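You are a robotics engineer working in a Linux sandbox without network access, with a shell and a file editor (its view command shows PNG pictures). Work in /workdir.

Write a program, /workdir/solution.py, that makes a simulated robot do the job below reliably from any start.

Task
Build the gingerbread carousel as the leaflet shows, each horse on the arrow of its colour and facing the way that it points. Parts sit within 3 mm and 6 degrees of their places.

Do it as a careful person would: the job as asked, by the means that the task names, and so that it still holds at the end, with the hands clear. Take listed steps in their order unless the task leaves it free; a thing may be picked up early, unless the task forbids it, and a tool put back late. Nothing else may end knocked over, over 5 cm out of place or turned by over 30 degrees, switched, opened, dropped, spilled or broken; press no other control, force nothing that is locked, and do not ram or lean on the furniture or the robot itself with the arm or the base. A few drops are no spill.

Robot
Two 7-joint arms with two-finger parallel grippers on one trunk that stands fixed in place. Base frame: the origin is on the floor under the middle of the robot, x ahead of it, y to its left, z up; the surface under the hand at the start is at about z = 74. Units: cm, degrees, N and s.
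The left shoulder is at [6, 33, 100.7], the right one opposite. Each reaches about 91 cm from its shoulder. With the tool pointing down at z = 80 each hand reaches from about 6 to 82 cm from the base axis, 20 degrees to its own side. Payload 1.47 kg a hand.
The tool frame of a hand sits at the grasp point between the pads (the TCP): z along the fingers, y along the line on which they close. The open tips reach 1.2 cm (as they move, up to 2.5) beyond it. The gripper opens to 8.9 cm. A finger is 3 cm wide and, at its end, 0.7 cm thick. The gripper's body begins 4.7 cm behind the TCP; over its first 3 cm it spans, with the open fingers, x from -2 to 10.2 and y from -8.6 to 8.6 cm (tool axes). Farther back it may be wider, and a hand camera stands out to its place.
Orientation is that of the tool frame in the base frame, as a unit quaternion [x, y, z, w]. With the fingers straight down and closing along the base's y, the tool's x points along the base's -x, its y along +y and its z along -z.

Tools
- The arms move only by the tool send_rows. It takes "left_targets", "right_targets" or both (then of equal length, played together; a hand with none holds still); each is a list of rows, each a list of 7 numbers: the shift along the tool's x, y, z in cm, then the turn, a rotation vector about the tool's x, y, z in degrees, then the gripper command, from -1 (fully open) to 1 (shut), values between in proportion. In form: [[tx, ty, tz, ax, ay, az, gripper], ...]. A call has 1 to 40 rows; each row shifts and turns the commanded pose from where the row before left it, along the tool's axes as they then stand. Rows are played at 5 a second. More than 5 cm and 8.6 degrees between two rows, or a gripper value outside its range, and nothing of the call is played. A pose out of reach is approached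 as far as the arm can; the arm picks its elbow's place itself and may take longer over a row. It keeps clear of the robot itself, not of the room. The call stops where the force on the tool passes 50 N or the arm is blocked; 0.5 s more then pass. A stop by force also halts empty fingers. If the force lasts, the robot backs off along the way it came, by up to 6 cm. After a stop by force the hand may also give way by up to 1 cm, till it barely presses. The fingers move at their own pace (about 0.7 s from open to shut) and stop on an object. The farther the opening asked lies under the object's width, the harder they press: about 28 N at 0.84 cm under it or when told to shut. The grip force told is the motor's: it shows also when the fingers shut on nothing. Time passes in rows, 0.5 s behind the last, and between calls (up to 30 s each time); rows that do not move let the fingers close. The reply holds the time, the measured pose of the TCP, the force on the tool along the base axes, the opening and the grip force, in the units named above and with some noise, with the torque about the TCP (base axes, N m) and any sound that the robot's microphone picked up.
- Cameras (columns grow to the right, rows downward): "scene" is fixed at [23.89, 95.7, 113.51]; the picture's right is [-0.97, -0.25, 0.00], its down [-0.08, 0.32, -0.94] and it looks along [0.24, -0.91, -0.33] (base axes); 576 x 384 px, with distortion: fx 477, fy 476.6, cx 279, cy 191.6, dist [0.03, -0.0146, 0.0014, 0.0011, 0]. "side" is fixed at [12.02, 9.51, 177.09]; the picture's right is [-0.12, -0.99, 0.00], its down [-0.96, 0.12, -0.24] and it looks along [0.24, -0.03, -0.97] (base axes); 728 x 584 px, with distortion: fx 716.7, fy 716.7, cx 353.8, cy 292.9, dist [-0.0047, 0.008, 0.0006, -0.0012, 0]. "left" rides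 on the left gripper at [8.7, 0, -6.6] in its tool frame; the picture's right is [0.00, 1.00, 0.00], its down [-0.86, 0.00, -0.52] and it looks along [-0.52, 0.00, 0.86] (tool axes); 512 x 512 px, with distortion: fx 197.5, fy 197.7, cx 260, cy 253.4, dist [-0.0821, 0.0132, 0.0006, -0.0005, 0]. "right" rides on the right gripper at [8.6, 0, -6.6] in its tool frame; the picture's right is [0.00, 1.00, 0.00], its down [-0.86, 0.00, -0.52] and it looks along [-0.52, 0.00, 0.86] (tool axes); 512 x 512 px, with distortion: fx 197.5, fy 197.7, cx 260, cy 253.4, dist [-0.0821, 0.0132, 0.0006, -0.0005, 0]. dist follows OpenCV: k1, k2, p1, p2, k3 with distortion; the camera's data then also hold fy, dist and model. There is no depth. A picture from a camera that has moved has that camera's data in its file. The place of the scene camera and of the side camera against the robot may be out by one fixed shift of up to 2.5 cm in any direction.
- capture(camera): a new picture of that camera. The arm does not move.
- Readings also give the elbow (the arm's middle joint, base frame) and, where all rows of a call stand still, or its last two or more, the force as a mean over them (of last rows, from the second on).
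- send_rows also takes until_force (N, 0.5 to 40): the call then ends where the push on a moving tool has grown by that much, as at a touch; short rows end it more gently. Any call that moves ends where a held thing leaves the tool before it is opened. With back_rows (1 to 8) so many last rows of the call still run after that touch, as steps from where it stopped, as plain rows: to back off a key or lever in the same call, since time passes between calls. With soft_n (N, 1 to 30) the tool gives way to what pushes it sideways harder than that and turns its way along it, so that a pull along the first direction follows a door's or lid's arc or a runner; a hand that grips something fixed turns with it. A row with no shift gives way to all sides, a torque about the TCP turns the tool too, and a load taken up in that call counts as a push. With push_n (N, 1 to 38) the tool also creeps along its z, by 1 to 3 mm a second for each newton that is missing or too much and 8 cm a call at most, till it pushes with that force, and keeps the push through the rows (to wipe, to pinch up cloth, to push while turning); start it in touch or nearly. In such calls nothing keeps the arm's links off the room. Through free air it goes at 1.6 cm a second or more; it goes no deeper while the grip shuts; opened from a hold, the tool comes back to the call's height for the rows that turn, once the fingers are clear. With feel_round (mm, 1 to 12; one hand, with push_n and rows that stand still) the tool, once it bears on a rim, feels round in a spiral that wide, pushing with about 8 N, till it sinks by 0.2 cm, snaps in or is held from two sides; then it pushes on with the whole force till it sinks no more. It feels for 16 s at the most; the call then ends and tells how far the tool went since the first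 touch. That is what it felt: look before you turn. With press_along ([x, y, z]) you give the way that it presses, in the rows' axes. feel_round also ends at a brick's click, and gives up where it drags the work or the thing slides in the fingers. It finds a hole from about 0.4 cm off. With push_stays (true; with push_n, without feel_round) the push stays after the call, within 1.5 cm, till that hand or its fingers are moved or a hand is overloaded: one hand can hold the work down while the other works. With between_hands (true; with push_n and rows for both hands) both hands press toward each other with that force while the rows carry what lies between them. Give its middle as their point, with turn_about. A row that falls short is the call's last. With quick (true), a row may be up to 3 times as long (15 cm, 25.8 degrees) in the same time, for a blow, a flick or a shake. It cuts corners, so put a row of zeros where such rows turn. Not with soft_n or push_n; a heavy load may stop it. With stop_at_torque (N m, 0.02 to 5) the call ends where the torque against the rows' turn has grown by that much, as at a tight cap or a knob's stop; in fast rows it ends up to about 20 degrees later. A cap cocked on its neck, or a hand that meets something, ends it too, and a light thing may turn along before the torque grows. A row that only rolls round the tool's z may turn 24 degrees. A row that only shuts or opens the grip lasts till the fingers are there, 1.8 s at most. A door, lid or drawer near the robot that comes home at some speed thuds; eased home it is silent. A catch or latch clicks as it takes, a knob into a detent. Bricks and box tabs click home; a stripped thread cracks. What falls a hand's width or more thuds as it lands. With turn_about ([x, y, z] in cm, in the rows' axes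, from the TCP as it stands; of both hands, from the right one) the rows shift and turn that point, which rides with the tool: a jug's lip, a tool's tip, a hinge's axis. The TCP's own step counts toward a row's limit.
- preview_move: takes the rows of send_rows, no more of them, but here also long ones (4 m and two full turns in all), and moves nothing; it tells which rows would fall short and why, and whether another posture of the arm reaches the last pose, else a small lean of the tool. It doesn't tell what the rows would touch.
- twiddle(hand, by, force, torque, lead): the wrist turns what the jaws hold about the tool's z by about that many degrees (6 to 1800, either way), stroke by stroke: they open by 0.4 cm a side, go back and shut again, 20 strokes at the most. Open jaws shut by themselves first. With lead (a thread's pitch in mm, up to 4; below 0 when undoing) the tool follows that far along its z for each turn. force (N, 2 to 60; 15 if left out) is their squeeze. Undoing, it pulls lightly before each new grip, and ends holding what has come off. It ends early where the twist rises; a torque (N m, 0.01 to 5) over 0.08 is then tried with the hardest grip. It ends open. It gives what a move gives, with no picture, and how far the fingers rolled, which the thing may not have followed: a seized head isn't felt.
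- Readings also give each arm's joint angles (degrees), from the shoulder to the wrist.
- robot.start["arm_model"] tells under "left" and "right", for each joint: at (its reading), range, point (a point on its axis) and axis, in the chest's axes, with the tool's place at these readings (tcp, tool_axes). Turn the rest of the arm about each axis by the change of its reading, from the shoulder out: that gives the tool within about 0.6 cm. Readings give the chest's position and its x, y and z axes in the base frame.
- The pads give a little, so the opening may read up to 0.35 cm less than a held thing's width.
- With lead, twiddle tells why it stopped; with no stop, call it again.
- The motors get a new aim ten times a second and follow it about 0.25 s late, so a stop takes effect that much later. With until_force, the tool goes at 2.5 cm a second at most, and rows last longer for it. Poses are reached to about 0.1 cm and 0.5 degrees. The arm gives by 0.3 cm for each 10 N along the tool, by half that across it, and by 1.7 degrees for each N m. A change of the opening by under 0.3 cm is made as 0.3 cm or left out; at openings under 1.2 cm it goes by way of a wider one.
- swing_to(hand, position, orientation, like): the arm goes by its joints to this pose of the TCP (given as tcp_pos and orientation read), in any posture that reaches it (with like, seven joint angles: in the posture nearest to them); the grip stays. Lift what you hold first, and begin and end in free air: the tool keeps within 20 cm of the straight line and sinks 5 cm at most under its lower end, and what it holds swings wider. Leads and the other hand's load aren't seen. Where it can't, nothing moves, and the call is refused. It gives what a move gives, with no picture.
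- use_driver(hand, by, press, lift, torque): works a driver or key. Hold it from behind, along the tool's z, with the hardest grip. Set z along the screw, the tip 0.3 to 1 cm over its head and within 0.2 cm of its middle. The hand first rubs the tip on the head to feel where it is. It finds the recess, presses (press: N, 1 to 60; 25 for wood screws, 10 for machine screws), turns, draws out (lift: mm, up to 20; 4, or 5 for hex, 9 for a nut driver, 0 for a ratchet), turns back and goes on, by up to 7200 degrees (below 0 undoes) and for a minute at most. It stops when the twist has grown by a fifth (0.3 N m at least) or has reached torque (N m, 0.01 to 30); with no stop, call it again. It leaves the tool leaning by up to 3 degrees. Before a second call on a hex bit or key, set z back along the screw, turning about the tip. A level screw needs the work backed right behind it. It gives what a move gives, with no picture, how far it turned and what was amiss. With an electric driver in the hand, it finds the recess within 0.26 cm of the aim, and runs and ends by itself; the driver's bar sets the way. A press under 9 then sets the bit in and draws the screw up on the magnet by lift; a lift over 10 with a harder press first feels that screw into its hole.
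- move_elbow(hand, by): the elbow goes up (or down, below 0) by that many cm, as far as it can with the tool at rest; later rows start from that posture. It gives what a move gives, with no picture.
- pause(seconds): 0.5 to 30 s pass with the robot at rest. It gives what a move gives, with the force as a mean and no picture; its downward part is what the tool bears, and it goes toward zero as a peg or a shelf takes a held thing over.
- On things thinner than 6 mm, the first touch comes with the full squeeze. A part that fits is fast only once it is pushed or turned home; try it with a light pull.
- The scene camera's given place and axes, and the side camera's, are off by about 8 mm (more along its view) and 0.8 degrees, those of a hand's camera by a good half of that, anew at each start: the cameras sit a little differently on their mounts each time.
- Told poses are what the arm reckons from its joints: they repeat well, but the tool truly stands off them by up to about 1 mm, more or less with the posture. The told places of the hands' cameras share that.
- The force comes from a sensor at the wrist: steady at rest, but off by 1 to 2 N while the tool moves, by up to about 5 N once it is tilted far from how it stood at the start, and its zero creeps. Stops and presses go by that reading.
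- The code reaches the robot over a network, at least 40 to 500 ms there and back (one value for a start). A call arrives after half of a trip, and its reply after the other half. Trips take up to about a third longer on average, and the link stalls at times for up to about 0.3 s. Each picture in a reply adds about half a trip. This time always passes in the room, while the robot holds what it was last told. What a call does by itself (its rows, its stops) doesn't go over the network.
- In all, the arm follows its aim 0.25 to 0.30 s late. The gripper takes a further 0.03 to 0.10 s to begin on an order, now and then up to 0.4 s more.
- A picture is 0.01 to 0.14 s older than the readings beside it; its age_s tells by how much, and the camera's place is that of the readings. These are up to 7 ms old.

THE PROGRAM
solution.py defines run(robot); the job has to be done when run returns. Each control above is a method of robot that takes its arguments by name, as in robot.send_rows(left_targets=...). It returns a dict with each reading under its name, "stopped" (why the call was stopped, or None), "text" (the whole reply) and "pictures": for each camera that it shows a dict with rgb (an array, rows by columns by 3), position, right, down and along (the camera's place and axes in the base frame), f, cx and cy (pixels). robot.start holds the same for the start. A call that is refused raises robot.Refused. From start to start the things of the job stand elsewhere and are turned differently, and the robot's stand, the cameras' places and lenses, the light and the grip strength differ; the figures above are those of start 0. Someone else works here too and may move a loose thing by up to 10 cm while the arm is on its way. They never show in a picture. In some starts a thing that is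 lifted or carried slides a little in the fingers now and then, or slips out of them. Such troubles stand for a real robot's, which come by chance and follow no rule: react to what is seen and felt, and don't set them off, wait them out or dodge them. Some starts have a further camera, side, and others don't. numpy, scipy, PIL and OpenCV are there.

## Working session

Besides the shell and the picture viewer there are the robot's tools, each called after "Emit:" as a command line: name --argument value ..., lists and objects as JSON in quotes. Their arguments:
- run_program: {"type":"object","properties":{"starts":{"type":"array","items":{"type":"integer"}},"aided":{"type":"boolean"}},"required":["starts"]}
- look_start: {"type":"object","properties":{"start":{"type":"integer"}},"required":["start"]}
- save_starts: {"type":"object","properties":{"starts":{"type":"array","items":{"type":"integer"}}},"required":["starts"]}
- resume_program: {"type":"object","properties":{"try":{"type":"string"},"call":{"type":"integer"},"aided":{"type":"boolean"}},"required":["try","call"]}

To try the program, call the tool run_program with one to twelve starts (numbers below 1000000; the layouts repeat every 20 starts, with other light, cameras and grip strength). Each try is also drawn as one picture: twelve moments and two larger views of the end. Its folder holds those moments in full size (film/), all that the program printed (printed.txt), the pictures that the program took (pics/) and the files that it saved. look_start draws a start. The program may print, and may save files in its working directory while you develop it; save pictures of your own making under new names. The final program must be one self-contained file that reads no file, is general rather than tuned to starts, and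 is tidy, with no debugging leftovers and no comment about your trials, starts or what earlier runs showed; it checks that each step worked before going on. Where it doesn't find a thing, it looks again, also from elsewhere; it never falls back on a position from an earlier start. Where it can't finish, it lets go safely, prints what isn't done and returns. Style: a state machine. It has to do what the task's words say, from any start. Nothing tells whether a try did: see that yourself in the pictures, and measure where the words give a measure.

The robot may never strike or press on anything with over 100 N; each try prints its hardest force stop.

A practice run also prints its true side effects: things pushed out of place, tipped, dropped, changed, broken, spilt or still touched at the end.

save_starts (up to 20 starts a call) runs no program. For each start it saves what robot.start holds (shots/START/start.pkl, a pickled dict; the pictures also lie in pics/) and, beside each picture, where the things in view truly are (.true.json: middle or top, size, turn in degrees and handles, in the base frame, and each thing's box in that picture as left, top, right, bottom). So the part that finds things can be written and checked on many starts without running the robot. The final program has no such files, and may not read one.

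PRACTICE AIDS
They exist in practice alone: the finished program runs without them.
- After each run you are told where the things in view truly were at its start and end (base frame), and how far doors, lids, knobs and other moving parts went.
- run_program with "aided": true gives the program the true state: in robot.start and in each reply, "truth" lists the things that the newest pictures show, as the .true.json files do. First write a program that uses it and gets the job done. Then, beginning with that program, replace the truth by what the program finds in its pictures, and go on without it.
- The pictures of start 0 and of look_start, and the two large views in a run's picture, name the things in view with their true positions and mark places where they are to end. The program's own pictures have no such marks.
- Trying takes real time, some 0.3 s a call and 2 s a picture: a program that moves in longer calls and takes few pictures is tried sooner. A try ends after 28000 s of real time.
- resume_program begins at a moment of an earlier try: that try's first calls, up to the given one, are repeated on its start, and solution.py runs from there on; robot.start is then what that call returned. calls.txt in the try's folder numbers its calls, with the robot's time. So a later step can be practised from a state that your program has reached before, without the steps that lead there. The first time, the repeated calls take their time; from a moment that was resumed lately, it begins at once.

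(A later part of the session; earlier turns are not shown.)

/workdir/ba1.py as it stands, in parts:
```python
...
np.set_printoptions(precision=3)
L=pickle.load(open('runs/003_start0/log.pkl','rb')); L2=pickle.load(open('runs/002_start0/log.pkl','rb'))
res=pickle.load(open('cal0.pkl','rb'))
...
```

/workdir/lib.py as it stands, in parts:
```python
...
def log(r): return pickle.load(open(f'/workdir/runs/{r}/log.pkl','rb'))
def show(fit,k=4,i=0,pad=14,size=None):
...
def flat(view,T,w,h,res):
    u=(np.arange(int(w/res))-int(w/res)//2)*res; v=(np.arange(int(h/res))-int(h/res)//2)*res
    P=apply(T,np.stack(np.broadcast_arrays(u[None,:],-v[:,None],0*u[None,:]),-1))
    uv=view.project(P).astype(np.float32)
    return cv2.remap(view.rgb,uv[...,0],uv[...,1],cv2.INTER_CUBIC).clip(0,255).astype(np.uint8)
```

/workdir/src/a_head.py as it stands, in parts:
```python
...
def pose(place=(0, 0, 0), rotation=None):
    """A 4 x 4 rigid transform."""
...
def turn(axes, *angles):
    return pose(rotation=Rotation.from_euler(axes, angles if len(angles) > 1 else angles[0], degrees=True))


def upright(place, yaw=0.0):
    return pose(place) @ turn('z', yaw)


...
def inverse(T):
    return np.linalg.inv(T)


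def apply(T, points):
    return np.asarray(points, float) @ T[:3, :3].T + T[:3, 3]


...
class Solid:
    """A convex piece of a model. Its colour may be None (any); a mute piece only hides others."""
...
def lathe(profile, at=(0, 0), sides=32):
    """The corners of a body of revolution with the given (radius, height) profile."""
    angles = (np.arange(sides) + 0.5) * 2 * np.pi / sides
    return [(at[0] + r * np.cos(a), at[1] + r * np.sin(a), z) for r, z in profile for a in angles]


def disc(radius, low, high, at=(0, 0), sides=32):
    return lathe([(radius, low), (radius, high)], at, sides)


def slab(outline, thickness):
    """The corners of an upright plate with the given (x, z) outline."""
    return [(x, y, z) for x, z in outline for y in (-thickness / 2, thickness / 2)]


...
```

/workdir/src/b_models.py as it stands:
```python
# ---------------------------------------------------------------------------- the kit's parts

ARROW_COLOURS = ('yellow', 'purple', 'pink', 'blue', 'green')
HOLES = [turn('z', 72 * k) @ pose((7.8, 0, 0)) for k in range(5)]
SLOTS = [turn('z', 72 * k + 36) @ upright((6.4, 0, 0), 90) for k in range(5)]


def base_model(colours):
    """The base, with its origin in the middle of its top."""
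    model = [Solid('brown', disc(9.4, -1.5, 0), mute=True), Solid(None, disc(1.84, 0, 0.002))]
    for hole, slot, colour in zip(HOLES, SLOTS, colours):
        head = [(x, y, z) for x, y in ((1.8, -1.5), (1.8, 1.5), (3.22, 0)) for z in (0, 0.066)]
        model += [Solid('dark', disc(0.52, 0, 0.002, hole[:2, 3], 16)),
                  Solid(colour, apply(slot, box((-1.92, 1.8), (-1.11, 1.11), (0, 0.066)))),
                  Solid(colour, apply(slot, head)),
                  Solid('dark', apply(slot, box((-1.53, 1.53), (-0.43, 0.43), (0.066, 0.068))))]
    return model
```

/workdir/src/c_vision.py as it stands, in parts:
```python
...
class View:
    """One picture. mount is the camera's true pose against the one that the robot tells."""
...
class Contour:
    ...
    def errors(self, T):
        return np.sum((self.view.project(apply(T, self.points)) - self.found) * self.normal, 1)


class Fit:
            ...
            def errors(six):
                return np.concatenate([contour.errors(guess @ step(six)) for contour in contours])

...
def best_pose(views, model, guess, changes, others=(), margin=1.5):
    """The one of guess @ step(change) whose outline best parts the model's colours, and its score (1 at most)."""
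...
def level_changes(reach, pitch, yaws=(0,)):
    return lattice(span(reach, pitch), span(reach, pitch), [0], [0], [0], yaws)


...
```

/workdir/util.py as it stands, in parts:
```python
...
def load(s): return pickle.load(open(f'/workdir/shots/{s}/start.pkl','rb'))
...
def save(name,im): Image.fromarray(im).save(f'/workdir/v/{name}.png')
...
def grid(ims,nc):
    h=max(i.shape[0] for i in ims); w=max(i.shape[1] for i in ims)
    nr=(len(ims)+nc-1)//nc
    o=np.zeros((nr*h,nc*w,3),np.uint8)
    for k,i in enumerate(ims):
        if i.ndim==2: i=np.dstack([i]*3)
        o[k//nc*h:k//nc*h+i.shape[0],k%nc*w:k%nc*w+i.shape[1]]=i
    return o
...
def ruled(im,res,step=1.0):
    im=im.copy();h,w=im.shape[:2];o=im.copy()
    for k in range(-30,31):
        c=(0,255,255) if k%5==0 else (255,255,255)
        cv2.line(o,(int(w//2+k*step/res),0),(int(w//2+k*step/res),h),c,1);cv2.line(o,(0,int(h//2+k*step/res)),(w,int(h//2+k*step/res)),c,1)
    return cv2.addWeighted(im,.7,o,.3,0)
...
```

View /workdir/v/b.png

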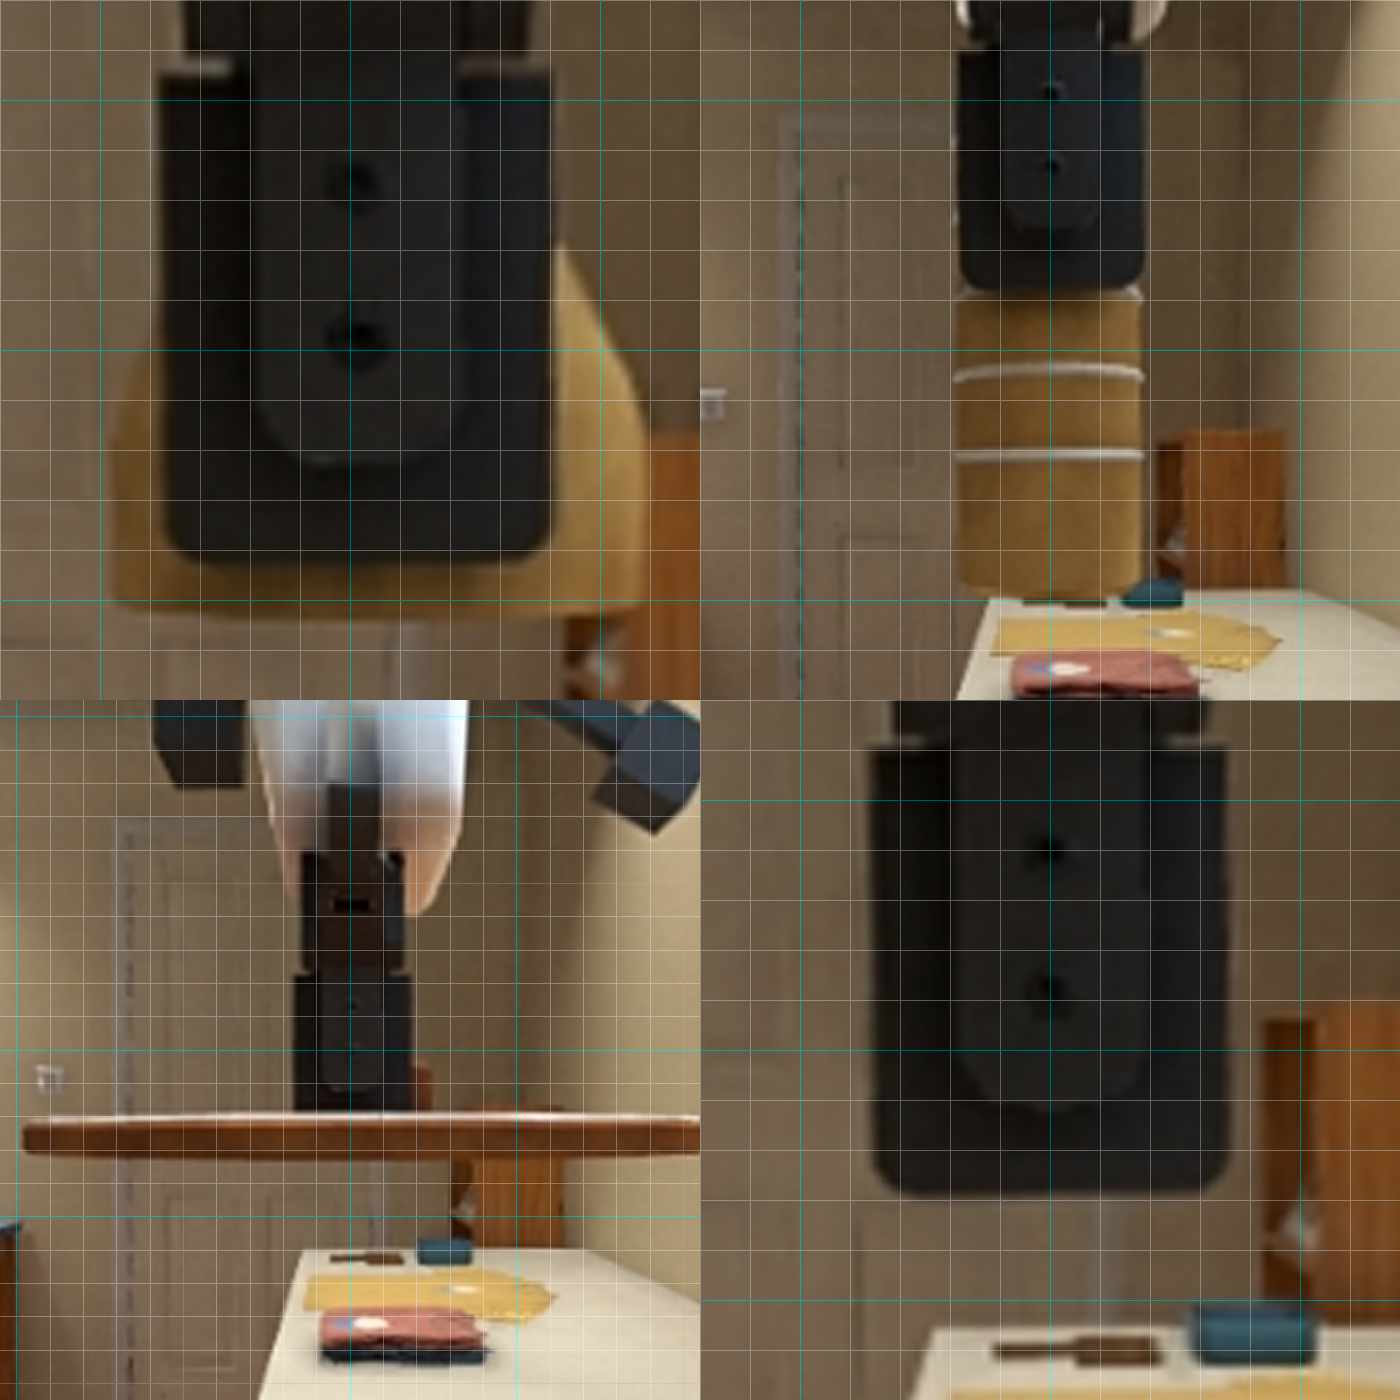

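View /workdir/v/c.png

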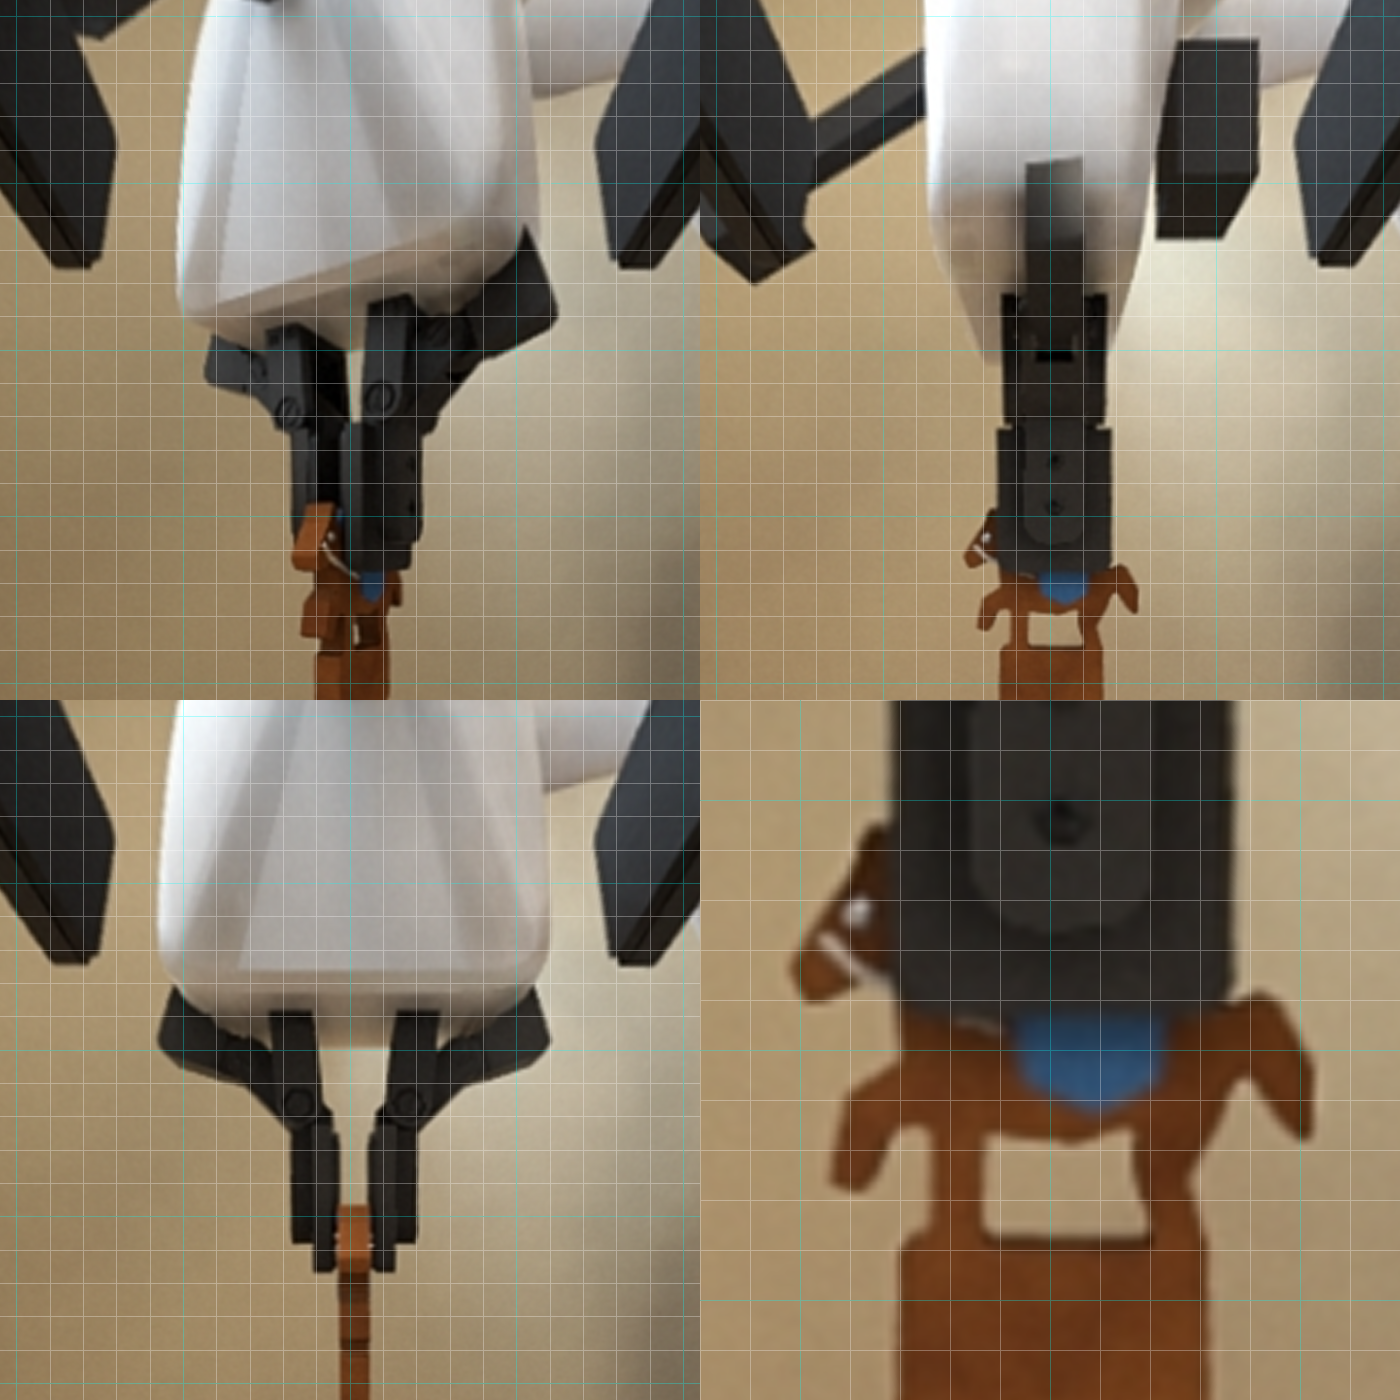

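```bash
cd /workdir && cat >> src/b_models.py <<'E'
def horse_model(colour):
    """A horse that faces +x, with its origin under the middle of its foot."""
    dough = [
        [(-1.3, 0), (1.3, 0), (1.48, 0.2), (1.48, 1.83), (-1.48, 1.83), (-1.48, 0.2)],
        [(-1.47, 1.83), (-0.92, 1.83), (-0.72, 2.9), (-1.3, 2.6)],
        [(0.7, 1.83), (1.22, 1.83), (1.22, 2.95), (0.7, 2.95)],
        [(1.82, 2.3), (2.18, 2.38), (1.95, 3.5), (1.55, 3.72), (1.55, 3.0)],
        [(-1.3, 2.5), (-0.2, 2.78), (1.6, 2.9), (1.58, 4.2), (-1.6, 4.1), (-1.78, 3.45)],
        [(-2.5, 2.87), (-2.35, 2.83), (-1.6, 3.75), (-1.6, 4.1), (-2.05, 4.22), (-2.5, 3.5)],
        [(0.5, 4.1), (1.55, 4.1), (1.95, 5.4), (1.68, 6.0), (0.95, 5.0)],
        [(1.55, 4.55), (2.42, 4.12), (2.58, 4.45), (1.9, 5.5), (1.5, 5.2)]]
    icing = [[(-1.07, 4.28), (0.48, 4.28), (0.3, 3.38), (-0.4, 3.08), (-1.0, 3.38)],
             [(0.5, 4.45), (0.85, 4.38), (1.1, 5.0), (0.78, 5.32), (0.5, 4.8)],
             [(1.1, 5.0), (1.6, 5.4), (1.42, 5.7), (0.78, 5.32)]]
    return [Solid('brown', slab(part, 0.8)) for part in dough] + [Solid(colour, slab(part, 0.9)) for part in icing]


def star_model():
    """The star in the x-z plane, with its origin at the end of its pin."""
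    corners = [((0.83 if k % 2 else 1.67) * np.sin(k * np.pi / 5), 3.6 + (0.83 if k % 2 else 1.67) * np.cos(k * np.pi / 5))
               for k in range(10)]
    rays = [[corners[k - 1], corners[k], corners[k + 1], (0, 3.6)] for k in range(0, 10, 2)]
    return [Solid('yellow', slab(ray, 0.8)) for ray in rays] + [Solid(None, disc(0.225, 0, 2.8, sides=12))]


def roof_model():
    """The roof, with its origin in the middle of its underside."""
    model = [Solid('brown', disc(9.5, 0, 0.8, sides=72)), Solid('brown', disc(2.0, 0.8, 2.4)), Solid(None, disc(0.68, 2.4, 2.402))]
    return model + [Solid(None, disc(0.7, 0.8, 0.802, hole[:2, 3], 20)) for hole in HOLES]


STICK = [Solid('candy', disc(0.5, 0, 11.6, sides=24))]
COLUMN = [Solid('tan', lathe([(1.62, 0), (1.8, 0.2), (1.8, 9.0)])), Solid('tan', lathe([(0.58, 9.0), (0.58, 10.4), (0.35, 10.8)], sides=16))]
GUMDROP = [Solid('green', lathe([(1.11, 0), (1.11, 1.2), (0.85, 1.85), (0.4, 2.15), (0.05, 2.2)]))]
CONE = [Solid('tan', lathe([(2.6, 0), (2.6, 1.8), (2.4, 2.5), (0.7, 5.8)])), Solid('dark', disc(0.29, 5.8, 5.802, sides=12))]
STAR, ROOF = star_model(), roof_model()


def finger_reach(opening):
    """How far the fingertips lie beyond the TCP."""
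    return float(np.interp(opening, [1, 4, 7, 8.9], [2.5, 2.3, 1.85, 1.2]))


def hand_model(opening):
    """The gripper and its camera in the tool frame."""
    tip, half = finger_reach(opening), opening / 2
    model = [box((-3, 3.4), (-5.8, 5.8), (-20, -5.2)), box((-6, -3), (-2, 2), (-14, -7.3))]
    for side in (-1, 1):
        link = [(half + 0.2, tip - 4), (half + 1.5, tip - 4), (5.8 + 0.32 * opening, tip - 6.5), (5.8, -5.5), (1.2, -5.5)]
        model += [box((-1.52, 1.52), (side * half, side * (half + 0.72)), (tip - 3.9, tip)),
                  box((-0.95, 0.95), (side * half, side * (half + 1.45)), (tip - 4.2, tip - 0.8)),
                  [(x, side * y, z) for x in (-1.35, 1.35) for y, z in link]]
    return [Solid('dark', points) for points in model]


E
cat > t.py <<'E'
from lib import *
cal=pickle.load(open('cal8.pkl','rb'))
L8=log('008_start0');L3=log('003_start0');L4=log('004_start0');L5=log('005_start0');L2=log('002_start0')
def V(p,s=0): return View(p,cal[s,p['cam']][0])
def rep(name,views,model,at,h='left',yaw=0,slack=(.3,.3,.1,0,0,0),others=()):
    B=cal[0,h][1]; G=B@upright(at,yaw)
    T,sc=best_pose(views,model,G,level_changes(.5,.1),others)
    f=Fit(views,model,T,slack,others)
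    print(name,round(sc,2),round(f.support,2),f.count,(inverse(B)@f.pose)[:3,3],f.change[3:])
    z=np.concatenate([c.points[:,2] for c in f.contours]); e=np.concatenate([c.errors(f.pose)*c.pixel for c in f.contours]); w=np.concatenate([c.weight for c in f.contours])
    print('   z:err(model too big>0)',[(float(k*.5),round(float(np.median(e[(np.round(z*2)==k)&(w>.3)])),3)) for k in np.unique(np.round(z[w>.3]*2))])
    return [show(f,i=i,size=380) for i in range(len(views))]
ims=[]
ims+=rep('cone',[V(p) for p in(L3[19],L3[20],L5[5],L8[9])],CONE,(-16,26,-3))
ims+=rep('col',[V(p) for p in(L3[21],L5[15],L8[9],L8[13])],COLUMN,(-14.5,16.5,-3))
ims+=rep('gum',[V(p) for p in(L8[19],L4[12],L8[13],L8[12])],GUMDROP,(-16.7,-10.4,-3))
ims+=rep('roof',[V(p) for p in L3[15:19]],ROOF,(0,30,-3),slack=(.3,.3,.1,0,0,2))
save('b',grid(ims,4)); ims=[]
ims+=rep('horse',[V(p) for p in(L8[16],L8[17],L8[12],L8[10])],horse_model('blue'),(3,-17.6,-2.4),slack=(.3,.3,.1,0,0,2))
ims+=rep('horse',[V(p) for p in(L3[22],L3[23],L8[6],L2[10])],horse_model('blue'),(3,-17.6,-2.4),'right',slack=(.3,.3,.1,0,0,2))
ims+=rep('star',[V(p) for p in(L2[11],L2[12],L5[1],L5[2])],STAR,(-11.5,-17,-1.6),'right',slack=(.3,.3,.1,0,0,2))
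ims+=rep('stick',[V(p) for p in(L3[31],L3[32],L8[6],L8[1])],STICK,(-11.5,-30.8,-1.6),'right',slack=(.3,.3,.1,1,1,0))
save('c',grid(ims,4))
E
python t.py
```

```text
cone 0.54 0.6 349 [-15.557  25.942  -2.912] [0. 0. 0.]
   z:err(model too big>0) [(0.0, 0.108), (0.5, -0.024), (1.0, -0.024), (1.5, -0.03), (2.0, -0.004), (2.5, -0.058), (3.0, 0.036), (3.5, 0.038), (4.0, 0.045), (4.5, 0.028), (5.0, 0.027), (5.5, 0.027), (6.0, 0.054)]
col 0.35 0.43 303 [-14.526  16.453  -2.891] [0. 0. 0.]
   z:err(model too big>0) [(0.0, 0.001), (0.5, -0.032), (1.0, 0.013), (1.5, 0.016), (2.0, 0.02), (2.5, 0.012), (3.0, 0.048), (3.5, 0.208), (4.0, 0.063), (4.5, -0.028), (5.0, 0.117), (5.5, -0.024), (6.0, 0.139), (6.5, 0.034), (7.0, 0.045), (7.5, 0.068), (8.0, 0.015), (8.5, 0.056), (9.0, -0.049), (10.0, -0.183), (10.5, -0.005), (11.0, 0.019)]
gum 0.91 0.93 149 [-16.663 -10.443  -3.024] [0. 0. 0.]
   z:err(model too big>0) [(0.0, 0.011), (0.5, -0.007), (1.0, 0.0), (1.5, -0.028), (2.0, 0.022)]
roof 0.18 0.29 1439 [ 0.373 30.264 -3.187] [0.    0.    0.626]
   z:err(model too big>0) [(0.0, 0.025), (0.5, -0.132), (1.0, 0.013), (2.5, -0.039)]
horse 0.78 0.52 502 [  3.017 -17.535  -2.342] [0.    0.    0.019]
   z:err(model too big>0) [(0.0, 0.166), (0.5, -0.092), (1.0, -0.06), (1.5, -0.043), (2.0, 0.076), (2.5, -0.016), (3.0, -0.006), (3.5, 0.001), (4.0, -0.016), (4.5, -0.02), (5.0, -0.034), (5.5, -0.077), (6.0, -0.002)]
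horse 0.55 0.55 321 [  3.033 -17.617  -2.204] [ 0.     0.    -0.549]
   z:err(model too big>0) [(0.0, 0.09), (0.5, -0.129), (1.0, -0.05), (1.5, -0.007), (2.0, -0.19), (2.5, 0.0), (3.0, -0.002), (3.5, 0.007), (4.0, -0.012), (4.5, 0.008), (5.0, -0.021), (5.5, 0.002), (6.0, 0.053)]
star 0.7 0.71 252 [-11.459 -17.027  -1.535] [ 0.     0.    -1.067]
   z:err(model too big>0) [(0.0, -0.124), (2.0, 0.007), (2.5, 0.002), (3.0, -0.007), (3.5, -0.043), (4.0, 0.011), (4.5, 0.015), (5.0, 0.017), (5.5, -0.051)]
stick 0.23 0.53 280 [-11.519 -30.827  -1.674] [0.059 0.196 0.   ]
   z:err(model too big>0) [(0.5, 0.019), (1.0, 0.152), (1.5, 0.063), (2.0, 0.029), (2.5, -0.004), (3.0, -0.001), (3.5, 0.006), (4.0, 0.022), (4.5, 0.006), (5.0, 0.041), (5.5, 0.032), (6.0, 0.015), (6.5, 0.028), (7.0, 0.031), (7.5, 0.033), (8.0, 0.017), (8.5, 0.023), (9.0, 0.072), (9.5, -0.001), (10.0, 0.033), (10.5, 0.014), (11.0, 0.046), (11.5, 0.029)]
```

View /workdir/v/b.png

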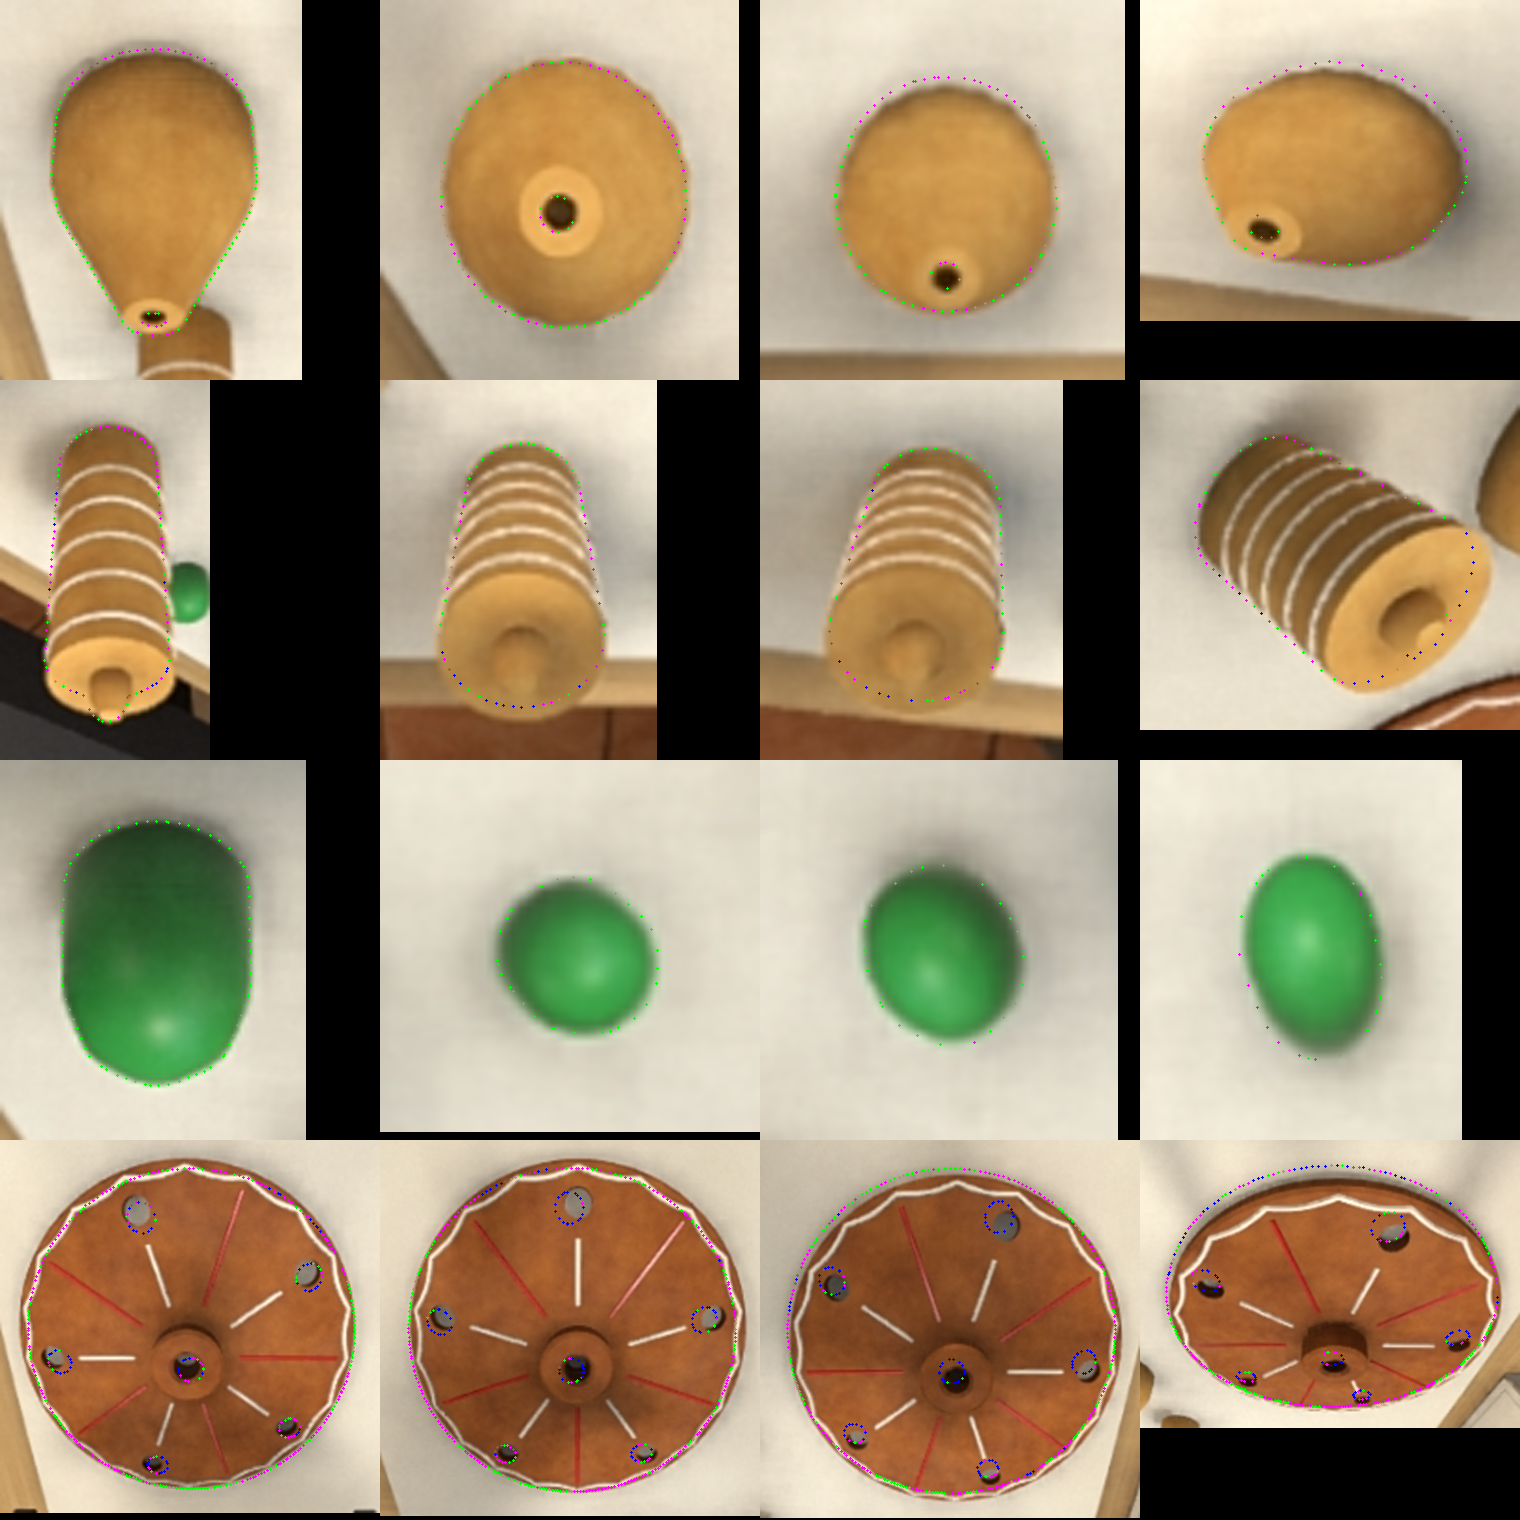

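View /workdir/v/c.png

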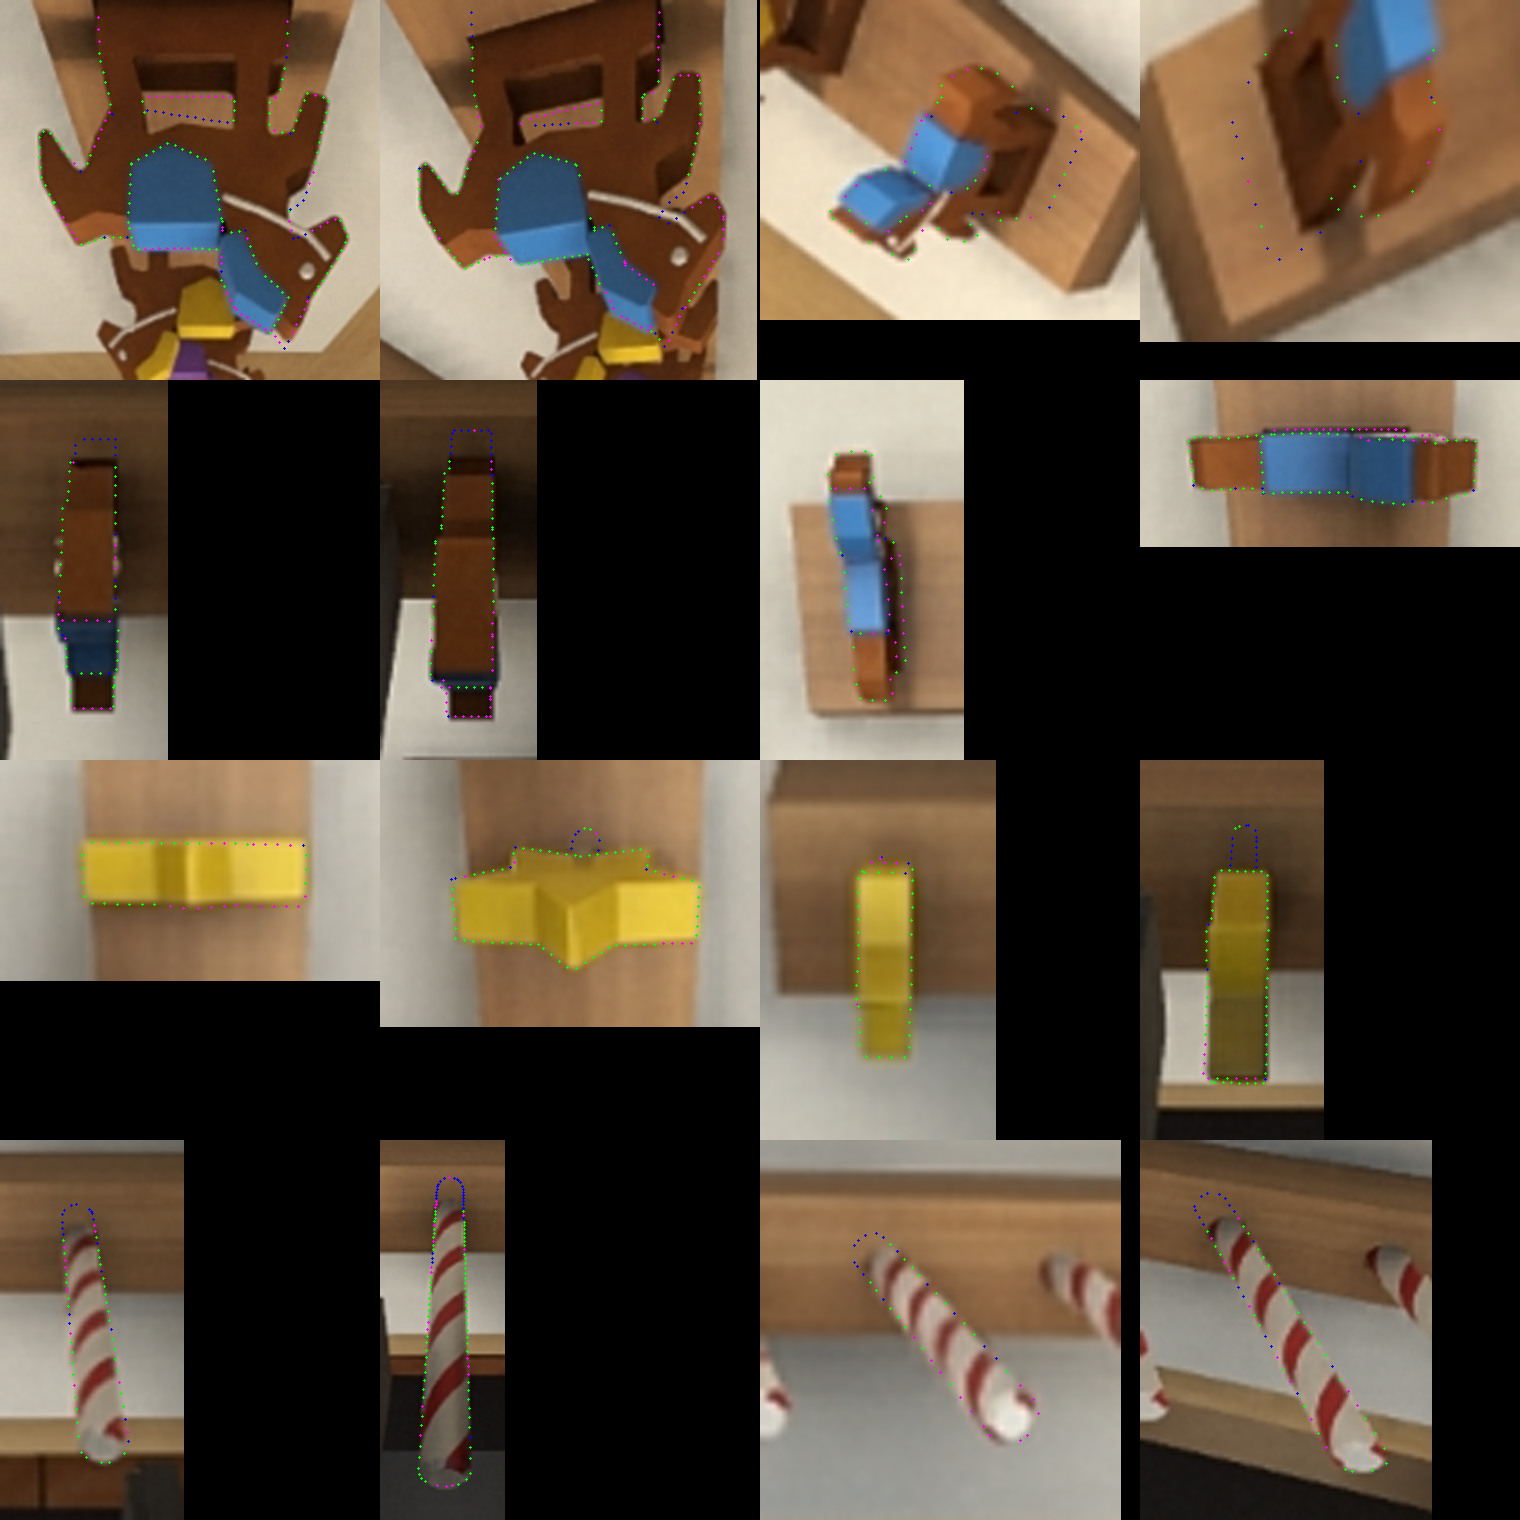

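```bash
cd /workdir && cat > t.py <<'E'
from lib import *
from util import ruled
cal=pickle.load(open('cal8.pkl','rb'))
L8=log('008_start0');L3=log('003_start0');L4=log('004_start0');L5=log('005_start0');L2=log('002_start0')
def V(p,s=0): return View(p,cal[s,p['cam']][0])
B=cal[0,'left'][1]
ims=[ruled(flat(V(p),B@pose((0,30,-2.2)),21,21,.028),.028,1) for p in(L3[16],L3[18])]
def side(p,at,w,res):
    v=V(p); c=apply(B,at); d=c-v.eye; print(d); return ruled(flat(v,upright(c,np.degrees(np.arctan2(d[1],d[0]))-90)@turn('x',90),w,w,res),res,1)
ims+=[side(L3[19],(-16,26,0),10.5,.014),side(L3[21],(-14.5,16.5,2),15,.02)]
save('b',grid(ims,2))
E
python t.py
```

```text
[ -0.503 -12.896 -11.127]
[-10.651  -8.714 -14.903]
```

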